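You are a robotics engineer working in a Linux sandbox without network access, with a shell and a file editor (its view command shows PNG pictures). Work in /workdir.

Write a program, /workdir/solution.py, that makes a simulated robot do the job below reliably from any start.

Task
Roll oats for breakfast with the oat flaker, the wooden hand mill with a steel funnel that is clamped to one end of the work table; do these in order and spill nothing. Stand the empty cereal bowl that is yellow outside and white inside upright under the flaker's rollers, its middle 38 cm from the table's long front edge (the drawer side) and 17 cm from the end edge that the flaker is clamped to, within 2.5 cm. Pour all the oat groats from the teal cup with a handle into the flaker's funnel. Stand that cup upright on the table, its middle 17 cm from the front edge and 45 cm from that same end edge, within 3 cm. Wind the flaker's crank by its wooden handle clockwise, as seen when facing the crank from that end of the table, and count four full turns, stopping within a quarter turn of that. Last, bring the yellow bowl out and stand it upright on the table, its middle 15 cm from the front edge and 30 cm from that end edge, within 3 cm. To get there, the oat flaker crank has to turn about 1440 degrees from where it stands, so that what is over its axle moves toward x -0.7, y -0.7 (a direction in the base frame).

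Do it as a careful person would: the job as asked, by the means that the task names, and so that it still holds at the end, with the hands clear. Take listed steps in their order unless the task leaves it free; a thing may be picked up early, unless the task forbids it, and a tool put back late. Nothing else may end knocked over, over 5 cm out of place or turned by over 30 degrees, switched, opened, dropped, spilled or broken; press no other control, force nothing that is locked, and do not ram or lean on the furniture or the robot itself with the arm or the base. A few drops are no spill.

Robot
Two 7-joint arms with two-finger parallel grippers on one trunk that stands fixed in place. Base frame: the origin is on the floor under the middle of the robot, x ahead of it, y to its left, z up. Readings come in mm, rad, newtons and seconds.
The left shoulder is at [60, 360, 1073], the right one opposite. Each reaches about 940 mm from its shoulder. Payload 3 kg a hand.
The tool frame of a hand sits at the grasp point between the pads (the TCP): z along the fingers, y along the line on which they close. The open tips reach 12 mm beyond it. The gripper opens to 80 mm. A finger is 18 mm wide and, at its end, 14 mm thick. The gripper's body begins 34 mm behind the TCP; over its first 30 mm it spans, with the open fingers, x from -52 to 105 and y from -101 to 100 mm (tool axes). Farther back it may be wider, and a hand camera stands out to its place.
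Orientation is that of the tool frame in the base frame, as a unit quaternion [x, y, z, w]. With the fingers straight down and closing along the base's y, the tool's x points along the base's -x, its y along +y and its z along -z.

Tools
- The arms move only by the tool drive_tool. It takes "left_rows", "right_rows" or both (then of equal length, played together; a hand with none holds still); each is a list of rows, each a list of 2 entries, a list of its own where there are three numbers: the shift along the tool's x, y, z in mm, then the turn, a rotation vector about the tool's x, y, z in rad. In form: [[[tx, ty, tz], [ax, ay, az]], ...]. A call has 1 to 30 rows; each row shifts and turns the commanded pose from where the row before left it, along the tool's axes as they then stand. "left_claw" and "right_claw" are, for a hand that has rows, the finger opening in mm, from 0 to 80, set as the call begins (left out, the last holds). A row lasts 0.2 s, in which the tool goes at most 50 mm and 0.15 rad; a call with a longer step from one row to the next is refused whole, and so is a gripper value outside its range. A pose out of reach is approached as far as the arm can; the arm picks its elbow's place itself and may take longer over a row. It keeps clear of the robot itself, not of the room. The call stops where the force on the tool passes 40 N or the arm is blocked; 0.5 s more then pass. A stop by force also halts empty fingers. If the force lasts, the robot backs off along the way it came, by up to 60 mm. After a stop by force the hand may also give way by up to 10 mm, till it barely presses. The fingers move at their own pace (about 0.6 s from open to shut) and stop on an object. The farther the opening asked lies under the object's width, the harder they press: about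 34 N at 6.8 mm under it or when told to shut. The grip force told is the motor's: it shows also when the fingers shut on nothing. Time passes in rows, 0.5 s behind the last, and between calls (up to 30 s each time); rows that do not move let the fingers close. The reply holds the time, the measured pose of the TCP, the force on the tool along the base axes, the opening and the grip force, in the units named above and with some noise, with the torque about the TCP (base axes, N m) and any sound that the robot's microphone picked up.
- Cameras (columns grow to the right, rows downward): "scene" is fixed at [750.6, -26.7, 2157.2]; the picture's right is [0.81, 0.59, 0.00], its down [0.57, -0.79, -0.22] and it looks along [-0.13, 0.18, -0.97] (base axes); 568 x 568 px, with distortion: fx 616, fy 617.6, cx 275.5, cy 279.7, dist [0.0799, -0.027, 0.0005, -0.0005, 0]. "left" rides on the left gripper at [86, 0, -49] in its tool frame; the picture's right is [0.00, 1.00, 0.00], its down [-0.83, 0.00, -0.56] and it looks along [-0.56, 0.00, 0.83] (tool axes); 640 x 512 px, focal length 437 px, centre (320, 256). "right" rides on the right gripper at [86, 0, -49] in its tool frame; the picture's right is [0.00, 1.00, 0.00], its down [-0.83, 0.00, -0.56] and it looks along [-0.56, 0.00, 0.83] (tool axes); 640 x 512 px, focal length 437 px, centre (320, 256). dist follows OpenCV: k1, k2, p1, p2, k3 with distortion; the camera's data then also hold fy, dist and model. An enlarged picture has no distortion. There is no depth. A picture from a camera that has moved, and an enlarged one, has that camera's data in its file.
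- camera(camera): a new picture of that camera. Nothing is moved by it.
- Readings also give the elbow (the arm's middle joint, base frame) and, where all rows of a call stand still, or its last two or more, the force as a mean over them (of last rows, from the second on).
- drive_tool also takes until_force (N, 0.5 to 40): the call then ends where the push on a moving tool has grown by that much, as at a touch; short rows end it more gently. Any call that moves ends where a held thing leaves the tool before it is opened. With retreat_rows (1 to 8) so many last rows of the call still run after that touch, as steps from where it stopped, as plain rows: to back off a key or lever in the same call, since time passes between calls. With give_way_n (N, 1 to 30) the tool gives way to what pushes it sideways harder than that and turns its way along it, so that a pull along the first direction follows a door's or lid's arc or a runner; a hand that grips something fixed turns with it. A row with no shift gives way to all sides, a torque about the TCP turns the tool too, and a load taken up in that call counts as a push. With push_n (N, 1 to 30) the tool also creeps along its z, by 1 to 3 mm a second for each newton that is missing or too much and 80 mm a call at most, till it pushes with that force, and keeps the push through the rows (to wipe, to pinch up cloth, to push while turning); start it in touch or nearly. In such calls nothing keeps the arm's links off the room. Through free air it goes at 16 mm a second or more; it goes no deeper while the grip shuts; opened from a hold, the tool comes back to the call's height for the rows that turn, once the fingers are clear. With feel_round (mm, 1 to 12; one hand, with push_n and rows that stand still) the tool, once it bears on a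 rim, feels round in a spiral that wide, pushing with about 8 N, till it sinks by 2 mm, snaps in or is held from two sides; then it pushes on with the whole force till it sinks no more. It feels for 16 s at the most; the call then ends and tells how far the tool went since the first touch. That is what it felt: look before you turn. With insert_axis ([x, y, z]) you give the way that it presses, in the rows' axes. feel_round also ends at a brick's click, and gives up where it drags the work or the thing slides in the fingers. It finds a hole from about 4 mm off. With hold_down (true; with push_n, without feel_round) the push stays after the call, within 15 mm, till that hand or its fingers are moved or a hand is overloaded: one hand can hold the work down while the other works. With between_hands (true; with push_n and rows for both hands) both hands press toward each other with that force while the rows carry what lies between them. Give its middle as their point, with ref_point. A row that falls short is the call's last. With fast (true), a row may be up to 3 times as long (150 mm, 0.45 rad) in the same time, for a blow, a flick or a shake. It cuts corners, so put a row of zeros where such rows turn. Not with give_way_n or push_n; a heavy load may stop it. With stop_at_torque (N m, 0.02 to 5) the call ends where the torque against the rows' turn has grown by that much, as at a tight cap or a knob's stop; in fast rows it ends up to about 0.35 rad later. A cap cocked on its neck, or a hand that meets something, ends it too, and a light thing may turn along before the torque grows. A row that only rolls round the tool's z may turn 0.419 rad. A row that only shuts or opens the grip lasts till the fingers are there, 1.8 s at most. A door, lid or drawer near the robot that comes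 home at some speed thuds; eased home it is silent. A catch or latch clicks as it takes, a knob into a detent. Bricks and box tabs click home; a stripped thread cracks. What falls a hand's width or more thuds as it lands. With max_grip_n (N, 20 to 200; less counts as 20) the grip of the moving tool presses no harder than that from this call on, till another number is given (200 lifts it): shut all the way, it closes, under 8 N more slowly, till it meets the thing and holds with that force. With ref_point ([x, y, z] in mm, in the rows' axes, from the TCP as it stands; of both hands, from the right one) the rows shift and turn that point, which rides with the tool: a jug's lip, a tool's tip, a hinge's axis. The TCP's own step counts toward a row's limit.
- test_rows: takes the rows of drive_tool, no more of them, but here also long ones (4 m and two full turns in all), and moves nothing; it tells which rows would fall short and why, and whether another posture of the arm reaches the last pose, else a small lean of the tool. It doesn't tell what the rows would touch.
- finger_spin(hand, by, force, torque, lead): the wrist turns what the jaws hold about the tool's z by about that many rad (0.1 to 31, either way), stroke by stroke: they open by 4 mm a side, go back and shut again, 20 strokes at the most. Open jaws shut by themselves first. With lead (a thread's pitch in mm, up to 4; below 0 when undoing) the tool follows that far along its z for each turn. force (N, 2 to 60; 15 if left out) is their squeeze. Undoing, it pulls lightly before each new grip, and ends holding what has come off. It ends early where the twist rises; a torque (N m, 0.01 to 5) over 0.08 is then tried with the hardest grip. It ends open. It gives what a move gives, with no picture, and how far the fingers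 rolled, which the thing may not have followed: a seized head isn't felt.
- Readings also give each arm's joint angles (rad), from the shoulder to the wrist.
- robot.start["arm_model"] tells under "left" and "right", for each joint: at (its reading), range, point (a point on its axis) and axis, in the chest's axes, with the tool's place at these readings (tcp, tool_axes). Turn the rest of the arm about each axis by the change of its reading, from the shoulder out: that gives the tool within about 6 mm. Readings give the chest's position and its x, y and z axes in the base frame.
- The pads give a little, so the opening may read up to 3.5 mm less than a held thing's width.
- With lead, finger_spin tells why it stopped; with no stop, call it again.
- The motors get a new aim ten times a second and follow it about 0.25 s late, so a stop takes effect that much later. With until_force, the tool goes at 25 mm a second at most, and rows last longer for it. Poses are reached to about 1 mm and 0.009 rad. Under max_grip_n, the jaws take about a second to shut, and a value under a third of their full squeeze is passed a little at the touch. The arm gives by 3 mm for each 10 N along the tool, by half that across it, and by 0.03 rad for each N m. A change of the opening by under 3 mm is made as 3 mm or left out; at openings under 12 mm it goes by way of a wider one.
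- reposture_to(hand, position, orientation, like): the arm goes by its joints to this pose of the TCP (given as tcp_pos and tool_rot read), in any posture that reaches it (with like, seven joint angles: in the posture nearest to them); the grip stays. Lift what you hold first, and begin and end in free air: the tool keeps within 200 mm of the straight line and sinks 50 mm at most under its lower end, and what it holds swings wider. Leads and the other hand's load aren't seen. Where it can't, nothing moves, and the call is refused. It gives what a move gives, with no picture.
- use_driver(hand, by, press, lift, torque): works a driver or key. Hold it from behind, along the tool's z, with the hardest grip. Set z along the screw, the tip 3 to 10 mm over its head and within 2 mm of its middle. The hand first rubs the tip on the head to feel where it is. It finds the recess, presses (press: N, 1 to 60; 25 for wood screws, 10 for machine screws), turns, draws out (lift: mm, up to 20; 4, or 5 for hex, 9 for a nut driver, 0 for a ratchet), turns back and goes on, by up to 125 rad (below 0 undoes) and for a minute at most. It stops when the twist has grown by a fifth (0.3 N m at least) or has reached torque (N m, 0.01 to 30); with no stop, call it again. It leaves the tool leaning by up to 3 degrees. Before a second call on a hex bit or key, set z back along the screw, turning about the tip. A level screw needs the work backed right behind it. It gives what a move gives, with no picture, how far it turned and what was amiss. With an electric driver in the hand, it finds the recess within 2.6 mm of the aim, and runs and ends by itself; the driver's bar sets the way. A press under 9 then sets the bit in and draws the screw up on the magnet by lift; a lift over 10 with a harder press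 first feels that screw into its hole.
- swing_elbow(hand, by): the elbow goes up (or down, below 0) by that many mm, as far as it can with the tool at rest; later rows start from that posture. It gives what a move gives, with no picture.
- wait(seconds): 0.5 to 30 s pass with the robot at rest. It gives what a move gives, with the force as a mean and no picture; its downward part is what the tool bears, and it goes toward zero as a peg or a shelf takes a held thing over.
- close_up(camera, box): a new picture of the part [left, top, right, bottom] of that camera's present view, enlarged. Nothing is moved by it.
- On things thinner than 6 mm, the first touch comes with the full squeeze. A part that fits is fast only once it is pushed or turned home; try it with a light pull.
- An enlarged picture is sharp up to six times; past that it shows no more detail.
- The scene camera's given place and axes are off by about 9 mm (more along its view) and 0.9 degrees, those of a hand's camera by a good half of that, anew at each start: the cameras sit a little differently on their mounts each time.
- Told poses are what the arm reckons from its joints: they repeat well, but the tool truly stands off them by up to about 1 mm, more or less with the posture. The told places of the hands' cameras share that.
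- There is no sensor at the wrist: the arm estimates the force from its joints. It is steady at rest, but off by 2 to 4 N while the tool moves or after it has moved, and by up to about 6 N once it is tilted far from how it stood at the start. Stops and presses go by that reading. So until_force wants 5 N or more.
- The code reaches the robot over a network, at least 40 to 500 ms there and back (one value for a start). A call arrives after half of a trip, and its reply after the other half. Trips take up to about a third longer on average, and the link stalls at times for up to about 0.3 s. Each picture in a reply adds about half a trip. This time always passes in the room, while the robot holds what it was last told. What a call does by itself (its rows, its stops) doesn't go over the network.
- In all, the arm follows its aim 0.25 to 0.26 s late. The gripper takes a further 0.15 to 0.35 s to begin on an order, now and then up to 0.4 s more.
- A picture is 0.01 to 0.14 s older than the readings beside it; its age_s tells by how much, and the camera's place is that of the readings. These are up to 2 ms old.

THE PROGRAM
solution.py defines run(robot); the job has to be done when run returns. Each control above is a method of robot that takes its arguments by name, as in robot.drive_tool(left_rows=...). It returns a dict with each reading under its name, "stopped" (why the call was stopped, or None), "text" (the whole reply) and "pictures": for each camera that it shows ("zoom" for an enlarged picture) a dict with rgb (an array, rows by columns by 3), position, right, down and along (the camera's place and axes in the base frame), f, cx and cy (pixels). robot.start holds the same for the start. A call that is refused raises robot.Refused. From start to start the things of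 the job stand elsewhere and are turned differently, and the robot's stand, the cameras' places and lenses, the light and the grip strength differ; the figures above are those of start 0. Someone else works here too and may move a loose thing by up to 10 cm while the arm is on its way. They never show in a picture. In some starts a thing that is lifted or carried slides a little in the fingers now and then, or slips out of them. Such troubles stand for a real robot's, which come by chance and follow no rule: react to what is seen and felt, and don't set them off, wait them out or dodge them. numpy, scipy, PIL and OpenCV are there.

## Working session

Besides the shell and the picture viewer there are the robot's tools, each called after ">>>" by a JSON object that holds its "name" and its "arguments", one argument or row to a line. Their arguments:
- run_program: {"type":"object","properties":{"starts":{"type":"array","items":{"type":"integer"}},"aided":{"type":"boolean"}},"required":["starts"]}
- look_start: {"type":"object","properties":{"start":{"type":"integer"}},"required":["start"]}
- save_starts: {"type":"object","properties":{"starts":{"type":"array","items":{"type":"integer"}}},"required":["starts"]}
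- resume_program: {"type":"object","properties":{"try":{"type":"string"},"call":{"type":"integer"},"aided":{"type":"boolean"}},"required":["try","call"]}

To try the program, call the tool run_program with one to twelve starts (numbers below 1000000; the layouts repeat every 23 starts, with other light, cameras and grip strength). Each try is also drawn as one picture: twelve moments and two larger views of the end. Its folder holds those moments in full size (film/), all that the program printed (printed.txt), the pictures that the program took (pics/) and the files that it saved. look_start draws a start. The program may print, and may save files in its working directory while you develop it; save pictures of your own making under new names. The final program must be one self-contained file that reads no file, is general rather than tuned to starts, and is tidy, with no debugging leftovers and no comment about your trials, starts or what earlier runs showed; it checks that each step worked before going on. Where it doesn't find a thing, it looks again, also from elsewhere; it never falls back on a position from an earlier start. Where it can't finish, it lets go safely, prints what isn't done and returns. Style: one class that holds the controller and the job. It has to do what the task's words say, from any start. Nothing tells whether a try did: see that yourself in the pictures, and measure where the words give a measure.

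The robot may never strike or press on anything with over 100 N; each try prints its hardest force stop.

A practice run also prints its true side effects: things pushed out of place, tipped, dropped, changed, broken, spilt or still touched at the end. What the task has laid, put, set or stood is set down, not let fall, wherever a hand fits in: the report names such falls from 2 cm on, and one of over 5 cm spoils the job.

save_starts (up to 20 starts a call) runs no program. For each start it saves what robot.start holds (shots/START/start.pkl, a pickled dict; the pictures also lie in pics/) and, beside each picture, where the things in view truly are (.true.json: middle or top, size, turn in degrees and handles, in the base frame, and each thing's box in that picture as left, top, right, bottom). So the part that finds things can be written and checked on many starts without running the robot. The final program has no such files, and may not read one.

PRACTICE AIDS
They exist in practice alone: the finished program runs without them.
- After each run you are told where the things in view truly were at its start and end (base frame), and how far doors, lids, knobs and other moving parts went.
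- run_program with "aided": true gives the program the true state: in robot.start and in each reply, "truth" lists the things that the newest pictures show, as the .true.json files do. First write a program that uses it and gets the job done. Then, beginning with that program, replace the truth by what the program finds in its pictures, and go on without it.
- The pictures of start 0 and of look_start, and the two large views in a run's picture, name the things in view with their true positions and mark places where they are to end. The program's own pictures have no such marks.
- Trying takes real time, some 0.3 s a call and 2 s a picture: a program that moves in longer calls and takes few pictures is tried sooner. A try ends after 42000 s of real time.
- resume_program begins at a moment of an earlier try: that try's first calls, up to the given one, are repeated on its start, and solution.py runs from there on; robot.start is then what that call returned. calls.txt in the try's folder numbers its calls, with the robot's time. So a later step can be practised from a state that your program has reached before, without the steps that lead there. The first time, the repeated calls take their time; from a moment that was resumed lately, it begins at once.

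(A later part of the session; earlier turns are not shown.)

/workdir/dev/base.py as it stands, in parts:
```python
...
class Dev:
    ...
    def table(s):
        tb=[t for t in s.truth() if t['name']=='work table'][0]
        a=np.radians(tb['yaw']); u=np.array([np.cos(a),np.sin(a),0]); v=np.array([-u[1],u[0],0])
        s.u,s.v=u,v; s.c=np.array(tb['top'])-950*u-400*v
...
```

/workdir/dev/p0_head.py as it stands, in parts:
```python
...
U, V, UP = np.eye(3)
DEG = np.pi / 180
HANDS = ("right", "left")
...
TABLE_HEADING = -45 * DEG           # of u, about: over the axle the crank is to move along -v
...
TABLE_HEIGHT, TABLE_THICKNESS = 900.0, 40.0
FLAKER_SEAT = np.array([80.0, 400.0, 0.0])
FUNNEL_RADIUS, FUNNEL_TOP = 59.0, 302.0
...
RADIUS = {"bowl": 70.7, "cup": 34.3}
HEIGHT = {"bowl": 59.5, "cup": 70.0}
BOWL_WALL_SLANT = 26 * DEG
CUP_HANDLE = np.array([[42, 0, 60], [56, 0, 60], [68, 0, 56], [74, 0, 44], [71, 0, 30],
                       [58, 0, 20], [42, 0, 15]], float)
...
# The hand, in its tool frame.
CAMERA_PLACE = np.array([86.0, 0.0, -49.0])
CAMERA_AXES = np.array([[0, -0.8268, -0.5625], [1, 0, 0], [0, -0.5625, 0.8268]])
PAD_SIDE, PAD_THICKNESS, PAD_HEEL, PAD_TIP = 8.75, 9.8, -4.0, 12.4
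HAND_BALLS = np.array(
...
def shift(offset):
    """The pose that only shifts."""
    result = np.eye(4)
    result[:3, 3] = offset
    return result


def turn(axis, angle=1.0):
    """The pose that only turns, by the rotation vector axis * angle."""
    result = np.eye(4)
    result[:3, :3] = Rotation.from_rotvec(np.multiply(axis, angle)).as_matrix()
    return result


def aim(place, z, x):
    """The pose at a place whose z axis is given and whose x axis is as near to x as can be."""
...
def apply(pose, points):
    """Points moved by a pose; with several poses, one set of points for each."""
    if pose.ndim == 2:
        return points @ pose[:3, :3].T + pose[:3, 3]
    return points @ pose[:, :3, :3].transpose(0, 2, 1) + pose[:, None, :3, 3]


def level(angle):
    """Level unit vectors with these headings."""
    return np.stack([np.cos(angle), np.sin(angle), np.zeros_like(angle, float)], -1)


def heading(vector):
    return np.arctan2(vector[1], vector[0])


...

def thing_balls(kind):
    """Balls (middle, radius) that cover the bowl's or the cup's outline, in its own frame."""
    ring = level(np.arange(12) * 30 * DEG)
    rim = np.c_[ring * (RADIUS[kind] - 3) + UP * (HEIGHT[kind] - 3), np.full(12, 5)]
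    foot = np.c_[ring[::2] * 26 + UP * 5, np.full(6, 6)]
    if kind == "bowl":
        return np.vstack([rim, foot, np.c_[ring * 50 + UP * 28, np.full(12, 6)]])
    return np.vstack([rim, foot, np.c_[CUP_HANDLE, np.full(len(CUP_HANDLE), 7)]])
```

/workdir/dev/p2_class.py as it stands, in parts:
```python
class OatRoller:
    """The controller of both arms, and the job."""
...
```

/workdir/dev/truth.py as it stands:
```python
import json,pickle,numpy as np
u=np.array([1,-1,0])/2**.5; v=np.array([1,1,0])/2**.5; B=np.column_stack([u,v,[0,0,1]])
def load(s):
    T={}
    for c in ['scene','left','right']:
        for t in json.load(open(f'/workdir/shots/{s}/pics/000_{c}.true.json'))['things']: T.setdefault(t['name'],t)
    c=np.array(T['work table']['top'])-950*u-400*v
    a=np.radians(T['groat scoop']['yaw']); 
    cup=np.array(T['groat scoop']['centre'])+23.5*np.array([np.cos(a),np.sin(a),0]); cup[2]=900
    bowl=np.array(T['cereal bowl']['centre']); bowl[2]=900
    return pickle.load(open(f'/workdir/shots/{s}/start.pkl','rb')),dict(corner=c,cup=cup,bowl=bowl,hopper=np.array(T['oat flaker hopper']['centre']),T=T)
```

```bash
cd /workdir
cat > dev/p4_see.py <<'E'
    # ---- Seeing ----

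    def view(self, name, picture=None):
        """A camera's picture as layers that bring out the things, with the camera's data."""
        picture = picture or self.robot.camera(camera=name)["pictures"][name]
        rgb = cv2.GaussianBlur(np.asarray(picture["rgb"], np.float32), (0, 0), 0.7) + 8
        red, green, blue = cv2.split(rgb)
        total = red + green + blue
        view = dict(name=name, told=aim(picture["position"], np.array(picture["along"]), np.array(picture["right"])),
                    focal=np.array([picture["f"], picture.get("fy", picture["f"])]),
                    centre=np.array([picture["cx"], picture["cy"]]) - 0.5, dist=picture.get("dist", (0, 0)),
                    colour=np.log(rgb), light=np.log(total), blue=np.log(blue), green=np.log(green),
                    teal=(np.minimum(green, blue) - red) / (total + 30), grey=(blue - red) / (blue + red))
        if name in HANDS:
            view["opening"] = self.width(name)
            view["pads"] = view["light"].copy()
            hidden = np.zeros(total.shape, np.uint8)
            for side in (-1, 1):
                corners = [[x, side * (view["opening"] / 2 + y), z] for x in (-12, 12)
                           for y, z in ((-2, 15), (17, 15), (-2, -25), (30, -25))]
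                outline = self.pixels(view, apply(self.owner_pose(view, "hand"), np.array(corners)))
                cv2.fillConvexPoly(hidden, cv2.convexHull(outline.astype(np.int32)), 1)
            for layer in ("colour", "light", "blue", "green", "teal", "grey"):
                view[layer][hidden > 0] = np.nan
        return view

    def eye(self, view):
        """The camera's true pose, as far as it is known."""
        return inv(self.table) @ view["told"] @ self.mounts[view["name"]]

    def owner_pose(self, view, owner):
        """The pose of the table, of the flaker, or of the hand that took the picture."""
        if owner == "hand":
            return inv(self.table) @ view["told"] @ inv(CAMERA)
        return shift(self.flaker) if owner == "flaker" else np.eye(4)

    def pixels(self, view, points):
        local = apply(inv(self.eye(view)), points)
        flat = local[..., :2] / np.maximum(local[..., 2:], 1e-3)
        square = np.minimum((flat ** 2).sum(-1, keepdims=True), 2)
        flat = flat * (1 + view["dist"][0] * square + view["dist"][1] * square ** 2)
        return np.clip(flat * view["focal"] + view["centre"], -2000, 2000).astype(np.float32)

    def sample(self, view, layer, points):
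        """A layer's values where the points show; NaN where they are not in sight."""
        where = self.pixels(view, points).reshape(-1, points.shape[-2], 2)
        parts = [cv2.remap(view[layer], where[first:first + 30000], None, cv2.INTER_LINEAR,
                           borderMode=cv2.BORDER_CONSTANT, borderValue=(np.nan,) * 4)
                 for first in range(0, len(where), 30000)]
        return np.concatenate(parts).reshape(points.shape[:-1] + view[layer].shape[2:])

    def contrast(self, view, layer, points, across, full):
        """For each point, by what share of full the layer drops from -across to +across."""
        drop = self.sample(view, layer, points - across) - self.sample(view, layer, points + across)
        return np.clip((norm(drop, axis=-1) if layer == "colour" else drop) / full, -0.3, 1)

    def pad_edges(self, view):
        """Edges of the dark finger pads: points, the way into the dark, and the way along."""
        edges = []
        for side in (-1, 1):
            back = side * (view["opening"] / 2 + PAD_THICKNESS)
            edges += [([PAD_SIDE, back, z], -side * V, UP) for z in np.linspace(PAD_HEEL + 2, PAD_TIP - 2, 7)]
            edges += [([x, back, PAD_HEEL], -side * V, U) for x in np.linspace(-1, PAD_SIDE - 2, 4)]
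            edges += [([PAD_SIDE, back - side * y, PAD_TIP], -UP, V) for y in np.linspace(2, 7, 5)]
        return np.array(edges, float).transpose(1, 0, 2)

    def table_edges(self, view):
        """The table's outline near its corner, as the camera sees it: points, out and along."""
        eye = self.eye(view)[:3, 3]
        edges = [([u, 0, -TABLE_THICKNESS * (eye[1] < 0)], -V, U) for u in np.arange(30, 700, 25)]
        edges += [([0, v, -TABLE_THICKNESS * (eye[0] < 0)], -U, V) for v in np.arange(30, 330, 15)]
        return np.array(edges, float).transpose(1, 0, 2)

    @staticmethod
    def funnel_edges():
        """The funnel's rim, on the flaker: points, out and along."""
        out = level(np.arange(40) * 9 * DEG)
        return np.array([out * FUNNEL_RADIUS + UP * FUNNEL_TOP, out, np.cross(UP, out)])

    def find_pads(self, views):
        """Set a hand camera's place by where the hand's own finger pads show."""
        name = views[0]["name"]
        for reach, step in ((16, 1.6), (2, 0.5)):
            offsets = grid(reach, step, 3)
            score = 0
            for view in views:
                points, across, _ = self.pad_edges(view)
                hand = self.owner_pose(view, "hand")
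                moved = apply(hand, points) - (offsets @ self.eye(view)[:3, :3].T)[:, None]
                score += share(self.contrast(view, "pads", moved, across @ hand[:3, :3].T * step, 0.6), 1.0)
            self.mounts[name] = self.mounts[name] @ shift(offsets[score.argmax()])
            if step > 1:
                quality = score.max() / len(views)
        return quality

    def find_funnel(self, view, near, reach):
        """The likeliest places of the flaker, by the funnel's dark steel disc, with their scores."""
        rim, out, _ = self.funnel_edges()[:, ::2]
        places = near + grid(reach, 4 if reach > 100 else 2)
        edge = share(self.contrast(view, "grey", places[:, None] + rim, out * 4.5, 0.2), 0.8)
        places, edge = places[edge > 0.3], edge[edge > 0.3]
        if not len(places):
            return []
        inside = self.sample(view, "light", places[:, None] + np.vstack([rim - out * 14, rim - out * 32]))
        around = np.nan_to_num(self.sample(view, "light", places[:, None] + rim + out * 25), nan=6).mean(1)
        score = edge * np.minimum(((inside < around[:, None]).mean(1) + 0.1) / 0.6, 1)
        found = []
        for index in np.argsort(-score)[:300]:
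            if all(norm(places[index] - place) > 40 for _, place in found):
                found.append((score[index], places[index]))
        return found[:3]

    def find_heading(self, views):
        """Turn the table's frame about the flaker till its edges lie on those in the pictures."""
        angles = np.arange(-20, 20.1, 0.4) * DEG
        turns = np.array([shift(self.flaker) @ turn(UP, angle) @ shift(-self.flaker) for angle in angles])
        score = 0
        for view in views:
            points, out, _ = self.table_edges(view)
            score += np.nansum(self.contrast(view, "colour", apply(turns, points), out * 7, 0.35), 1)
        self.table = self.table @ turns[score.argmax()]

    def sight_edges(self, view, owner, layer, edges, reach):
        """Rays from the camera to the strongest steps of a layer within reach across the edges."""
        points, across, along = edges
        pose = self.owner_pose(view, owner)
        offsets = np.linspace(-reach, reach, 41)
        length = {"table": 8.0, "flaker": 2.0, "hand": 0.4}[owner]
        spots = points[:, None] + across[:, None] * offsets[:, None]
        profile = sum(self.sample(view, layer, apply(pose, spots + along[:, None] * length * side))
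                      for side in (-1, -0.5, 0, 0.5, 1)) / 5
        drop = profile[:, :-4] - profile[:, 4:]
        drop = norm(drop, axis=-1) if layer == "colour" else drop
        seen = np.isfinite(drop).all(1)
        found = spots[seen, drop[seen].argmax(1) + 2]
        rays = apply(inv(self.eye(view)) @ pose, found)
        return view, owner, points[seen], along[seen], rays / norm(rays, axis=1, keepdims=True)

    def adjust(self, views):
        """Fit the table, the flaker's seat and the cameras' mounts to the edges in the pictures.
        Returns for the table, the flaker and the hands what share of their edges then fits."""
        def misses(values, sights):
            self.table = shift(values[:3] + UP * TABLE_HEIGHT) @ turn(UP, values[3])
            self.flaker = FLAKER_SEAT + [*values[4:6], 0]
            for name, error in zip(self.mounts, values[6:].reshape(3, 6)):
                self.mounts[name] = shift(error[:3]) @ turn(error[3:])
            result = []
            for view, owner, points, along, rays in sights:
                local = inv(self.eye(view)) @ self.owner_pose(view, owner)
                normal = np.cross(apply(local, points), along @ local[:3, :3].T)
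                result.append((normal * rays).sum(1) / norm(normal, axis=1) * view["focal"][0])
            return result

        spread = np.r_[1e4, 1e4, 2, 10, 1, 4, [8] * 3, [0.6 * DEG] * 3, ([4] * 3 + [0.35 * DEG] * 3) * 2]
        values = np.concatenate([self.table[:3, 3] - UP * TABLE_HEIGHT, [heading(self.table[:, 0])],
                                 (self.flaker - FLAKER_SEAT)[:2]]
                                + [np.r_[mount[:3, 3], Rotation.from_matrix(mount[:3, :3]).as_rotvec()]
                                   for mount in self.mounts.values()])
        for reach in (14, 8, 5):
            sights = []
            for view in views:
                sights.append(self.sight_edges(view, "table", "colour", self.table_edges(view), reach))
                if self.sees_into_funnel(view):
                    sights.append(self.sight_edges(view, "flaker", "grey", self.funnel_edges(), reach * 0.7))
                if view["name"] in HANDS:
                    sights.append(self.sight_edges(view, "hand", "pads", self.pad_edges(view), 2))
            values = least_squares(lambda x: np.r_[np.arcsinh(np.concatenate(misses(x, sights))) / 2, x / spread],
                                   values, x_scale=np.minimum(spread, np.r_[5, 5, 5, DEG, [10] * 20]), max_nfev=30).x
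            result = misses(values, sights)
        return {owner: np.mean(np.abs(np.concatenate(
            [[9]] + [miss for miss, sight in zip(result, sights) if sight[1] == owner])) < 2)
            for owner in ("table", "flaker", "hand")}

    def sees_into_funnel(self, view):
        """Whether the camera looks down steeply enough for the rim to be the funnel's outline."""
        way = self.eye(view)[:3, 3] - self.flaker - UP * FUNNEL_TOP
        return norm(way[:2]) < 0.65 * way[2]

    def rim_score(self, view, kind, poses, width):
        """How well the bowl's or the cup's rim shows with the thing at each of these poses."""
        out = level(np.arange(36) * 10 * DEG)
        top, across = UP * HEIGHT[kind], out @ poses[0, :3, :3].T * width
        if kind == "bowl":
            return self.contrast(view, "blue", apply(poses, top + out * BOWL_WHITE), across, 0.45)
        outline = self.contrast(view, "teal", apply(poses, top + out * RADIUS["cup"]), across, 0.22)
        mouth = self.contrast(view, "green", apply(poses, top + out * CUP_MOUTH), -across, 0.5)
        rim = self.sample(view, "teal", apply(poses, top + out * (CUP_MOUTH + RADIUS["cup"]) / 2))
        eye = apply(inv(poses[len(poses) // 2]), self.eye(view)[:3, 3])
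        wall_shows = out @ eye > RADIUS["cup"]
        return np.where(wall_shows, mouth * np.clip(rim / 0.04, 0, 1), outline)

    def search(self, views, kind, near, reach, least=0.6):
        """The best place for a thing within reach of a pose, shifted level, and its score.
        least is the share of the rim that has to be in sight for a full score."""
        best = near
        for span, step, width in ((reach, 4 if reach > 150 else 2, 3.0), (4, 0.5, 1.2)):
            poses = np.tile(best, (len(grid(span, step)), 1, 1))
            poses[:, :3, 3] += grid(span, step)
            scores = np.array([share(self.rim_score(view, kind, poses, width), least) for view in views])
            index = (np.maximum(scores, 0) ** 2).sum(0).argmax()
            best = poses[index]
            if step > 1:
                quality = scores[:, index].max()
        return best, quality

    def handle_heading(self, views, cup):
        """The cup's pose turned about its axis to where its handle shows."""
        poses = np.array([cup @ turn(UP, angle) for angle in np.arange(-180, 180, 2) * DEG])
        score = 0
        for view in views:
            middle, left, right = (np.clip(self.sample(view, "teal", apply(poses, CUP_HANDLE + V * side)), -0.1, 0.1)
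                                   for side in (0, 11, -11))
            score += np.nansum(2 * middle - left - right, 1)
        score = np.convolve(np.tile(score, 3), np.hanning(9), "same")[len(poses):-len(poses)]
        return poses[score.argmax()]

E
python3 - <<'E'
p='/workdir/dev/p0_head.py'; s=open(p).read()
s=s.replace('''CAMERA_PLACE = np.array([86.0, 0.0, -49.0])
CAMERA_AXES = np.array([[0, -0.8268, -0.5625], [1, 0, 0], [0, -0.5625, 0.8268]])
''','''CAMERA = np.array([[0, -0.8268, -0.5625, 86], [1, 0, 0, 0], [0, -0.5625, 0.8268, -49], [0, 0, 0, 1]])
''')
s=s.replace('''BOWL_WALL_SLANT''','''BOWL_WHITE, CUP_MOUTH = 68.5, 31.5                   # radii inside the rims
BOWL_WALL_SLANT''',1)
s=s.replace('''def thing_balls''','''def grid(reach, step, dimensions=2):
    """Offsets within reach, evenly spaced over the first two or all three axes."""
    line = np.arange(-int(reach / step), int(reach / step) + 1) * step
    return np.stack(np.meshgrid(line, line, line if dimensions == 3 else [0.0]), -1).reshape(-1, 3)


def share(scores, least):
    """The mean of the scores that are not NaN, counting at least the share least of them all."""
    return np.nansum(scores, -1) / np.maximum(np.isfinite(scores).sum(-1), least * scores.shape[-1])


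def thing_balls''')
open(p,'w').write(s)
E
cat > dev/off3.py <<'E'
import sys,time; sys.path.insert(0,'/workdir/dev')
import truth as TR, numpy as np
exec(''.join(open(f'/workdir/dev/{n}.py').read() for n in('p0_head','p2_class','p3_move','p4_see')))
np.set_printoptions(suppress=True,precision=1,linewidth=220)
class Rb: pass
for s in range(int(sys.argv[1]),int(sys.argv[2])):
    t0=time.time()
    d,t=TR.load(s); r=Rb(); r.start=d; o=OatRoller(r); P=d['pictures']
    o.table=shift([600,200,900])@turn(UP,TABLE_HEADING)
    q=[o.find_pads([o.view(h,P[h])]) for h in HANDS]
    vs=[o.view(h,P[h]) for h in('scene',)+HANDS]
    f=o.find_funnel(vs[0],0*U,480)
    o.table=o.table@shift(f[0][1]-FLAKER_SEAT)
    true=shift(t['corner'])@turn(UP,-45*DEG)
    e0=(inv(true)@o.table)[:2,3]
    o.table=true@shift([2,-2,0])
    o.find_heading(vs[1:]); yaw=heading(o.table[:,0])/DEG
    ok=o.adjust(vs)
    E=inv(true)@o.table
    out=f'{s:2d} pads {q[0]:.2f} {q[1]:.2f} fun '+' '.join('%.2f'%x[0] for x in f[:2])+f' {e0} yaw {yaw:.1f} tab {E[:3,3]} {heading(E[:,0])/DEG:.1f} fl {apply(E,o.flaker)[:2]-FLAKER_SEAT[:2]} '+' '.join('%.2f'%x for x in ok.values())
    for k in('bowl','cup'):
        b,qq=o.search(vs,k,shift([350,220,0]),400)
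        out+=f' | {k} {qq:.2f} {(apply(o.table,b[:3,3])-t[k])[:2]}'
    out+=' h %.0f'%(heading(o.handle_heading(vs,b)[:,0])/DEG)+' %.0fs'%(time.time()-t0)
    print(out,flush=True)
E
cd dev; export OMP_NUM_THREADS=1 OPENBLAS_NUM_THREADS=1; (python3 off3.py 0 20 > /tmp/o1 & python3 off3.py 20 40 > /tmp/o2; wait); cat /tmp/o1 /tmp/o2
```

```text
 0 pads 0.83 0.81 fun 0.76 0.38 [ 8.9 11.2] yaw -47.0 tab [-7.  -4.   0.4] -0.1 fl [-5.3  3.9] 0.92 0.88 0.88 | bowl 0.99 [-7.4  1.3] | cup 0.92 [-3.9  3.1] h 88 3s
 1 pads 0.75 0.97 fun 0.52 0.26 [-0.9  3.4] yaw -45.0 tab [-8.4 -3.8 -0.2] -0.4 fl [-5.4 -8.5] 0.88 0.98 0.74 | bowl 0.95 [-6.9  0.4] | cup 0.99 [-7.9  2.4] h 90 2s
 2 pads 0.91 0.74 fun 0.82 0.39 [-15.1 -14.8] yaw -44.2 tab [-1.3  4.6  0.2] -0.2 fl [0.1 4.4] 0.89 0.76 0.65 | bowl 0.85 [2.3 1.8] | cup 0.87 [1.  1.8] h 90 3s
 3 pads 0.81 1.00 fun 0.93 0.39 [  8.9 -10.4] yaw -45.8 tab [-3.1 -2.4 -0.2] -0.1 fl [-2.4 -5.5] 0.96 0.90 0.82 | bowl 0.92 [-3.3 -0.7] | cup 0.92 [-2.6  1.6] h 88 3s
 4 pads 0.88 0.93 fun 0.78 0.34 [11.  -8.3] yaw -46.6 tab [-6.7 -6.1 -0.9] -0.2 fl [-4.5 -8.7] 0.96 0.98 0.80 | bowl 0.80 [-7.  -2.2] | cup 0.84 [-8.7  1.8] h 82 3s
 5 pads 0.86 0.96 fun 0.88 0.31 [-3.1  9.6] yaw -45.0 tab [1.2 0.1 0.1] -0.1 fl [ 1.6 -1.9] 0.92 0.98 0.74 | bowl 0.98 [ 0.4 -0.6] | cup 0.75 [0.1 1.1] h 88 3s
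 6 pads 0.79 0.81 fun 0.96 0.28 [13.2 -2.1] yaw -45.0 tab [-2.7  3.8  0.3] -0.3 fl [-0.4 -0.4] 0.94 0.93 0.98 | bowl 0.94 [-0.3  2.6] | cup 0.93 [2.1 2. ] h 90 3s
 7 pads 0.94 1.00 fun 0.89 0.45 [  3.1 -28.6] yaw -45.0 tab [-2.2  2.2  0.1] -0.1 fl [-1.7  1.8] 0.94 0.98 0.76 | bowl 0.93 [-0.1  2.3] | cup 0.83 [2.7 2. ] h 90 3s
 8 pads 0.86 0.80 fun 0.73 0.39 [  3.1 -16.6] yaw -45.0 tab [-2.1 -1.9  0.6] 0.1 fl [-2.6 -4.1] 0.85 0.95 0.69 | bowl 0.90 [-2.3 -0.7] | cup 0.79 [-1.4  2.2] h 90 3s
 9 pads 0.93 1.00 fun 0.74 0.39 [ 11.1 -16.6] yaw -45.4 tab [-4.  -4.1  0.4] -0.4 fl [-1.7  2.8] 0.94 0.73 0.74 | bowl 0.94 [-5.6 -2.3] | cup 0.86 [-6.  -0.4] h 90 3s
10 pads 0.78 0.87 fun 0.86 0.39 [3.  7.7] yaw -47.4 tab [-12.1   1.9   0.7] -0.1 fl [-11.9   0.6] 0.87 0.98 0.82 | bowl 0.97 [-5.6  8.9] | cup 0.74 [-0.5  9.6] h 90 3s
11 pads 0.87 1.00 fun 0.65 0.36 [ -1.3 -12.6] yaw -45.0 tab [-3.5 -2.1  0.1] 0.1 fl [-3.8 -5.4] 0.97 0.95 0.74 | bowl 0.87 [-2.7  1.2] | cup 0.89 [-0.1  3.1] h 92 3s
12 pads 0.89 0.99 fun 0.65 0.32 [-12.6   3.7] yaw -45.0 tab [-0.2  2.8  0.2] 0.2 fl [-1.5  0.6] 0.96 0.93 0.66 | bowl 0.90 [3.1 2.6] | cup 0.90 [-5.2  0.5] h 88 3s
13 pads 0.94 1.00 fun 0.71 0.48 [11.1 -0.6] yaw -44.6 tab [ 1.9 -1.5  0.4] -0.0 fl [ 1.9 -1.6] 0.90 0.98 0.75 | bowl 0.85 [ 2.9 -2.5] | cup 0.90 [-0.3  0.9] h 84 3s
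14 pads 0.65 0.90 fun 0.72 0.32 [11.1 12. ] yaw -44.2 tab [ 0.7  1.5 -0.5] 0.0 fl [0.7 2.4] 0.92 0.93 0.88 | bowl 0.83 [5.2 3.4] | cup 0.89 [5.2 1.7] h 90 3s
15 pads 0.88 1.00 fun 0.84 0.23 [-24.9   3.8] yaw -45.4 tab [ 1.1  1.8 -0.7] 0.1 fl [ 0.8 -2.5] 0.83 0.85 0.74 | bowl 0.89 [4.2 0.6] | cup 0.93 [1.9 3.3] h 86 3s
16 pads 0.93 0.79 fun 0.92 0.34 [-9.6  7.7] yaw -44.6 tab [0.7 6.3 0.8] 0.0 fl [0.4 2.7] 0.99 0.95 0.71 | bowl 0.93 [-0.7 -0.1] | cup 0.86 [-1.6  1.7] h 88 3s
17 pads 0.88 0.76 fun 0.91 0.36 [-4.9 -8.6] yaw -45.0 tab [-3.8  2.1  0. ] -0.2 fl [-2.1 -2.6] 0.94 0.98 0.84 | bowl 0.99 [-2.2  3.7] | cup 1.00 [-2.3  5.1] h 88 3s
18 pads 0.94 1.00 fun 0.61 0.34 [-7.1 18.2] yaw -45.4 tab [-5.5 -2.6  0.7] -0.1 fl [-5.  -0.8] 0.93 0.85 0.74 | bowl 0.91 [-6.9  1.8] | cup 0.90 [-6.9  5.4] h 88 3s
19 pads 1.00 1.00 fun 0.63 0.41 [ 11.4 -16.3] yaw -45.4 tab [-2.3  0.5 -0.3] -0.1 fl [-1.6 -1.9] 0.98 0.93 0.72 | bowl 0.96 [-0.7  3.1] | cup 0.88 [-1.1  1.5] h 90 3s
20 pads 1.00 0.93 fun 0.85 0.33 [ 16.9 -17.8] yaw -45.0 tab [-0.3  3.   0.9] 0.0 fl [-1.   4.4] 0.99 0.73 0.74 | bowl 0.94 [-9.8 -4.3] | cup 0.88 [4.5 2.1] h 90 3s
21 pads 0.74 1.00 fun 0.81 0.42 [ 8.9 -2.8] yaw -46.2 tab [-6.  -5.1 -0. ] -0.2 fl [-4.9 -9.8] 0.97 0.98 0.75 | bowl 0.98 [-7.3  0.9] | cup 0.89 [4.2 3.4] h 90 2s
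22 pads 0.85 1.00 fun 0.94 0.48 [ 14.7 -12.6] yaw -45.4 tab [-3.7  3.3  0.7] 0.1 fl [-3.8  3.7] 0.90 0.63 0.78 | bowl 0.97 [-0.1  3.9] | cup 0.91 [0.2 4.8] h 86 3s
23 pads 0.93 0.66 fun 0.74 0.35 [ -3.1 -24.8] yaw -44.6 tab [-5.8  0.3 -0.8] 0.5 fl [-8.5 -1.6] 0.92 0.98 0.83 | bowl 0.91 [-1.2  7. ] | cup 0.90 [-0.3  9.9] h 88 3s
24 pads 0.82 1.00 fun 0.87 0.45 [3.1 7.4] yaw -44.6 tab [-1.5  3.6  0.2] -0.3 fl [ 0.3 -0.8] 0.89 0.98 0.74 | bowl 0.94 [0.5 3.4] | cup 0.94 [0.4 2.8] h 90 3s
25 pads 0.89 1.00 fun 0.84 0.25 [-23.1 -10.8] yaw -45.8 tab [-3.6  0.4  0.3] -0.3 fl [-1.6  1.2] 0.89 0.78 0.72 | bowl 0.90 [-1.9  0.4] | cup 0.88 [-9.2 -0.3] h 88 3s
26 pads 0.89 0.98 fun 0.85 0.32 [-3.1  5.6] yaw -45.0 tab [-5.7  0.7 -0.1] 0.0 fl [-6.3 -4.1] 0.95 0.93 0.72 | bowl 0.85 [-2.8  2.8] | cup 0.78 [-3.   5.2] h 90 3s
27 pads 1.00 0.94 fun 0.64 0.32 [ 15.  -20.3] yaw -45.4 tab [-1.5  1.9  0.9] -0.2 fl [-0.7  5.1] 0.98 0.78 0.74 | bowl 0.87 [ 1.6 -0.5] | cup 0.85 [-10.3  -2.3] h 86 3s
28 pads 0.98 0.68 fun 0.68 0.31 [0.9 9.6] yaw -44.2 tab [2.5 1.8 0.9] -0.2 fl [ 3.9 -0.9] 0.98 0.98 0.84 | bowl 0.94 [ 2.9 -1.3] | cup 0.84 [-9.5 11. ] h 74 2s
29 pads 0.80 0.87 fun 0.68 0.24 [-10.8  17.9] yaw -46.2 tab [-7.3  1.1  1.2] 0.2 fl [-8.4  4.6] 0.94 0.85 0.84 | bowl 0.96 [-6.7  4.7] | cup 0.83 [-4.5  8.4] h 86 3s
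30 pads 0.67 1.00 fun 0.70 0.34 [15.1 -8.6] yaw -45.8 tab [-4.8 -1.7  0.3] 0.1 fl [-4.3 -5.1] 0.78 0.85 0.75 | bowl 0.88 [-5.9  2.3] | cup 0.88 [3.2 4.1] h 86 3s
31 pads 0.94 0.92 fun 0.85 0.31 [-8.9  3.4] yaw -45.0 tab [-5.3  1.1  0. ] -0.3 fl [-3.4 -2.3] 0.96 0.98 0.74 | bowl 0.97 [-2.4  2.5] | cup 0.97 [-4.6  4.9] h 90 3s
32 pads 0.99 1.00 fun 0.83 0.41 [  7.1 -20.6] yaw -45.4 tab [-3.4 -4.7  0.5] -0.3 fl [-1.1 -2.2] 0.96 0.73 0.79 | bowl 0.96 [-4.9 -2.4] | cup 0.83 [-6.  -1.2] h 90 3s
33 pads 0.99 1.00 fun 0.74 0.41 [-1.  -4.3] yaw -45.0 tab [-3.8  1.3  0.6] -0.3 fl [-2.  -0.7] 0.97 0.98 0.68 | bowl 0.96 [-2.7  3.1] | cup 0.67 [1.5 1.1] h 92 3s
34 pads 0.84 0.68 fun 0.89 0.33 [ 2.7 -4.6] yaw -45.4 tab [-6.3 -2.4  0.4] -0.2 fl [-5.4 -6.7] 0.87 0.95 0.83 | bowl 0.95 [-5.9  0.9] | cup 0.92 [-4.7  2.2] h 90 3s
35 pads 1.00 0.74 fun 0.80 0.34 [ 7.4 23.7] yaw -46.2 tab [ -5.2 -10.4   0.1] -0.1 fl [-4.7 -7. ] 0.89 0.68 0.74 | bowl 0.96 [-8.8 -0.2] | cup 0.95 [-7.1 -4.5] h 92 3s
36 pads 0.89 0.92 fun 0.71 0.36 [-8.9 -4.6] yaw -45.4 tab [-3.3  1.7  0.4] -0.2 fl [-1.7 -0.8] 0.93 0.93 0.66 | bowl 0.94 [-1.2  1.5] | cup 0.85 [-5.5  4.3] h 86 3s
37 pads 0.80 0.98 fun 0.74 0.39 [ -4.9 -12. ] yaw -45.4 tab [-2.7 -3.9  0.1] 0.1 fl [-3.8 -4.6] 0.95 0.95 0.82 | bowl 0.96 [-4.9  0.7] | cup 0.74 [-2.6  2.8] h 90 3s
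38 pads 0.62 0.99 fun 0.76 0.36 [-0.9 -4.2] yaw -45.4 tab [ 2.9 -1.7  0.2] -0.1 fl [ 3.5 -4.6] 0.86 0.95 0.84 | bowl 0.93 [ 2.  -2.7] | cup 0.84 [-0.2 -5.2] h 92 3s
39 pads 1.00 0.99 fun 0.84 0.39 [-1.6 -0.3] yaw -45.0 tab [2.2 9.5 1. ] -0.2 fl [3.3 5.1] 0.98 0.98 0.80 | bowl 0.85 [7.9 3.9] | cup 0.83 [ 1.6 -1.2] h 90 3s
```

```bash
cd /workdir; wc -l dev/*.py; cat dev/p0_head.py
```

```text
   45 dev/base.py
   23 dev/e1.py
   38 dev/e2.py
   20 dev/e3.py
   44 dev/e4.py
   53 dev/fing.py
   12 dev/kin.py
   28 dev/meas.py
   10 dev/mont.py
   25 dev/ns.py
   28 dev/off1.py
   20 dev/off2.py
   25 dev/off3.py
  153 dev/p0_head.py
  322 dev/p2_class.py
  104 dev/p3_move.py
  216 dev/p4_see.py
   11 dev/truth.py
 1177 total
"""Roll oats with the oat flaker: bowl under it, pour, set the cup down, crank, bowl out.

Lengths are in mm. Unless said otherwise, places are in the table's frame: its origin is the
corner of the top where the front edge meets the flaker's end, u runs along the front edge,
v towards the back and z up. A pose is a 4 x 4 matrix.
"""
from itertools import product

import cv2
import numpy as np
from numpy.linalg import inv, norm
from scipy.optimize import least_squares
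from scipy.spatial.transform import Rotation

U, V, UP = np.eye(3)
DEG = np.pi / 180
HANDS = ("right", "left")

# The job.
BOWL_UNDER_ROLLERS = np.array([170.0, 380.0, 0.0])
CUP_PLACE = np.array([450.0, 170.0, 0.0])
BOWL_PLACE = np.array([300.0, 150.0, 0.0])
CRANK_TURNS = 4
TABLE_HEADING = -45 * DEG           # of u, about: over the axle the crank is to move along -v

# Sizes of the things. The flaker's are taken from the point of the table under its funnel.
TABLE_HEIGHT, TABLE_THICKNESS = 900.0, 40.0
FLAKER_SEAT = np.array([80.0, 400.0, 0.0])
FUNNEL_RADIUS, FUNNEL_TOP = 59.0, 302.0
CRANK_CENTRE = np.array([-158.0, 0.0, 175.0])       # of the circle that the handle's middle runs on
CRANK_RADIUS, CRANK_HANDLE_WIDTH = 100.0, 27.0
RADIUS = {"bowl": 70.7, "cup": 34.3}
HEIGHT = {"bowl": 59.5, "cup": 70.0}
BOWL_WHITE, CUP_MOUTH = 68.5, 31.5                   # radii inside the rims
BOWL_WALL_SLANT = 26 * DEG
CUP_HANDLE = np.array([[42, 0, 60], [56, 0, 60], [68, 0, 56], [74, 0, 44], [71, 0, 30],
                       [58, 0, 20], [42, 0, 15]], float)

# Obstacles, as low corner and high corner.
FLAKER_BOXES = [([-90, -46, 0], [-57, 46, 250]), ([-90, -53, 133], [72, 53, 245]),
                ([-100, -38, -120], [0, 38, 12]), ([-60, -60, 245], [60, 60, 262])]
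ROOM_BOXES = [([0, 0, -250], [1900, 800, -10]),          # the table
              ([395, 270, 0], [1900, 500, 55]),          # its middle and its back, with other things
              ([0, 490, 0], [1900, 800, 130]), ([0, 640, 0], [400, 800, 220]),
              ([400, 560, 0], [1900, 800, 500]),
              ([-2000, 800, -900], [2000, 900, 1500])]   # the wall

# The hand, in its tool frame.
CAMERA = np.array([[0, -0.8268, -0.5625, 86], [1, 0, 0, 0], [0, -0.5625, 0.8268, -49], [0, 0, 0, 1]])
PAD_SIDE, PAD_THICKNESS, PAD_HEEL, PAD_TIP = 8.75, 9.8, -4.0, 12.4
HAND_BALLS = np.array(
    [[0, y, -55, 22] for y in range(-80, 81, 20)] + [[0, y, -72, 31] for y in (-60, -30, 0, 30, 60)]
    + [[x, y, z, 9] for x in (-11, 11) for y in (-93, 93) for z in (-42, -64, -86)]
    + [[-35, 0, -52, 20], [-35, 0, -72, 20], [93, 0, -57, 24], [55, 0, -75, 12]]
    + [[0, 0, z, 52] for z in (-135, -175, -220)], float)

# Planning.
CARRY_HEIGHT = 35.0
STANDOFF = 85.0
MIN_CLEARANCE, GOOD_CLEARANCE = 6.0, 35.0
ROUTES = ((0, CARRY_HEIGHT, 0), (0.2, CARRY_HEIGHT, 80), (0.2, CARRY_HEIGHT, -80),
          (1.0, 110, 0))                                 # cost, height and bend of a carry
OPENING = {"bowl": 36.0, "cup": 80.0, "crank": 50.0}
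CLOSED = {"bowl": 4.0, "cup": 66.0, "crank": 27.0}
LIP_GAP, LIP_SHORT = 16.0, 15.0                          # over the funnel's rim, short of its middle
POUR_TILT = 125 * DEG
STROKES_PER_TURN = 4
STILL = [[0, 0, 0], [0, 0, 0]]


def shift(offset):
    """The pose that only shifts."""
    result = np.eye(4)
    result[:3, 3] = offset
    return result


def turn(axis, angle=1.0):
    """The pose that only turns, by the rotation vector axis * angle."""
    result = np.eye(4)
    result[:3, :3] = Rotation.from_rotvec(np.multiply(axis, angle)).as_matrix()
    return result


def aim(place, z, x):
    """The pose at a place whose z axis is given and whose x axis is as near to x as can be."""
    z = z / norm(z)
    x = x - z * (x @ z)
    x = x / norm(x)
    result = shift(place)
    result[:3, :3] = np.column_stack([x, np.cross(z, x), z])
    return result


def apply(pose, points):
    """Points moved by a pose; with several poses, one set of points for each."""
    if pose.ndim == 2:
        return points @ pose[:3, :3].T + pose[:3, 3]
    return points @ pose[:, :3, :3].transpose(0, 2, 1) + pose[:, None, :3, 3]


def level(angle):
    """Level unit vectors with these headings."""
    return np.stack([np.cos(angle), np.sin(angle), np.zeros_like(angle, float)], -1)


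def heading(vector):
    return np.arctan2(vector[1], vector[0])


def wrap(angle):
    return (angle + np.pi) % (2 * np.pi) - np.pi


def upright(pose):
    """The pose stood upright on the table, with its place and heading kept."""
    return shift(pose[:3, 3] * [1, 1, 0]) @ turn(UP, heading(pose[:, 0]))


def steps_between(starts, ends, step, swing):
    """Poses along the straight ways from starts to ends, in equally many steps for all."""
    spin = Rotation.from_matrix(starts[:, :3, :3].transpose(0, 2, 1) @ ends[:, :3, :3]).as_rotvec()
    travel = ends[:, :3, 3] - starts[:, :3, 3]
    count = int(np.ceil(max(norm(travel, axis=1).max() / step, norm(spin, axis=1).max() / swing, 1)))
    each = Rotation.from_rotvec(spin / count).as_matrix()
    poses = starts
    for _ in range(count):
        poses = poses.copy()
        poses[:, :3, :3] = poses[:, :3, :3] @ each
        poses[:, :3, 3] += travel / count
        yield poses


def grid(reach, step, dimensions=2):
    """Offsets within reach, evenly spaced over the first two or all three axes."""
    line = np.arange(-int(reach / step), int(reach / step) + 1) * step
    return np.stack(np.meshgrid(line, line, line if dimensions == 3 else [0.0]), -1).reshape(-1, 3)


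def share(scores, least):
    """The mean of the scores that are not NaN, counting at least the share least of them all."""
    return np.nansum(scores, -1) / np.maximum(np.isfinite(scores).sum(-1), least * scores.shape[-1])


def thing_balls(kind):
    """Balls (middle, radius) that cover the bowl's or the cup's outline, in its own frame."""
    ring = level(np.arange(12) * 30 * DEG)
    rim = np.c_[ring * (RADIUS[kind] - 3) + UP * (HEIGHT[kind] - 3), np.full(12, 5)]
    foot = np.c_[ring[::2] * 26 + UP * 5, np.full(6, 6)]
    if kind == "bowl":
        return np.vstack([rim, foot, np.c_[ring * 50 + UP * 28, np.full(12, 6)]])
    return np.vstack([rim, foot, np.c_[CUP_HANDLE, np.full(len(CUP_HANDLE), 7)]])
```

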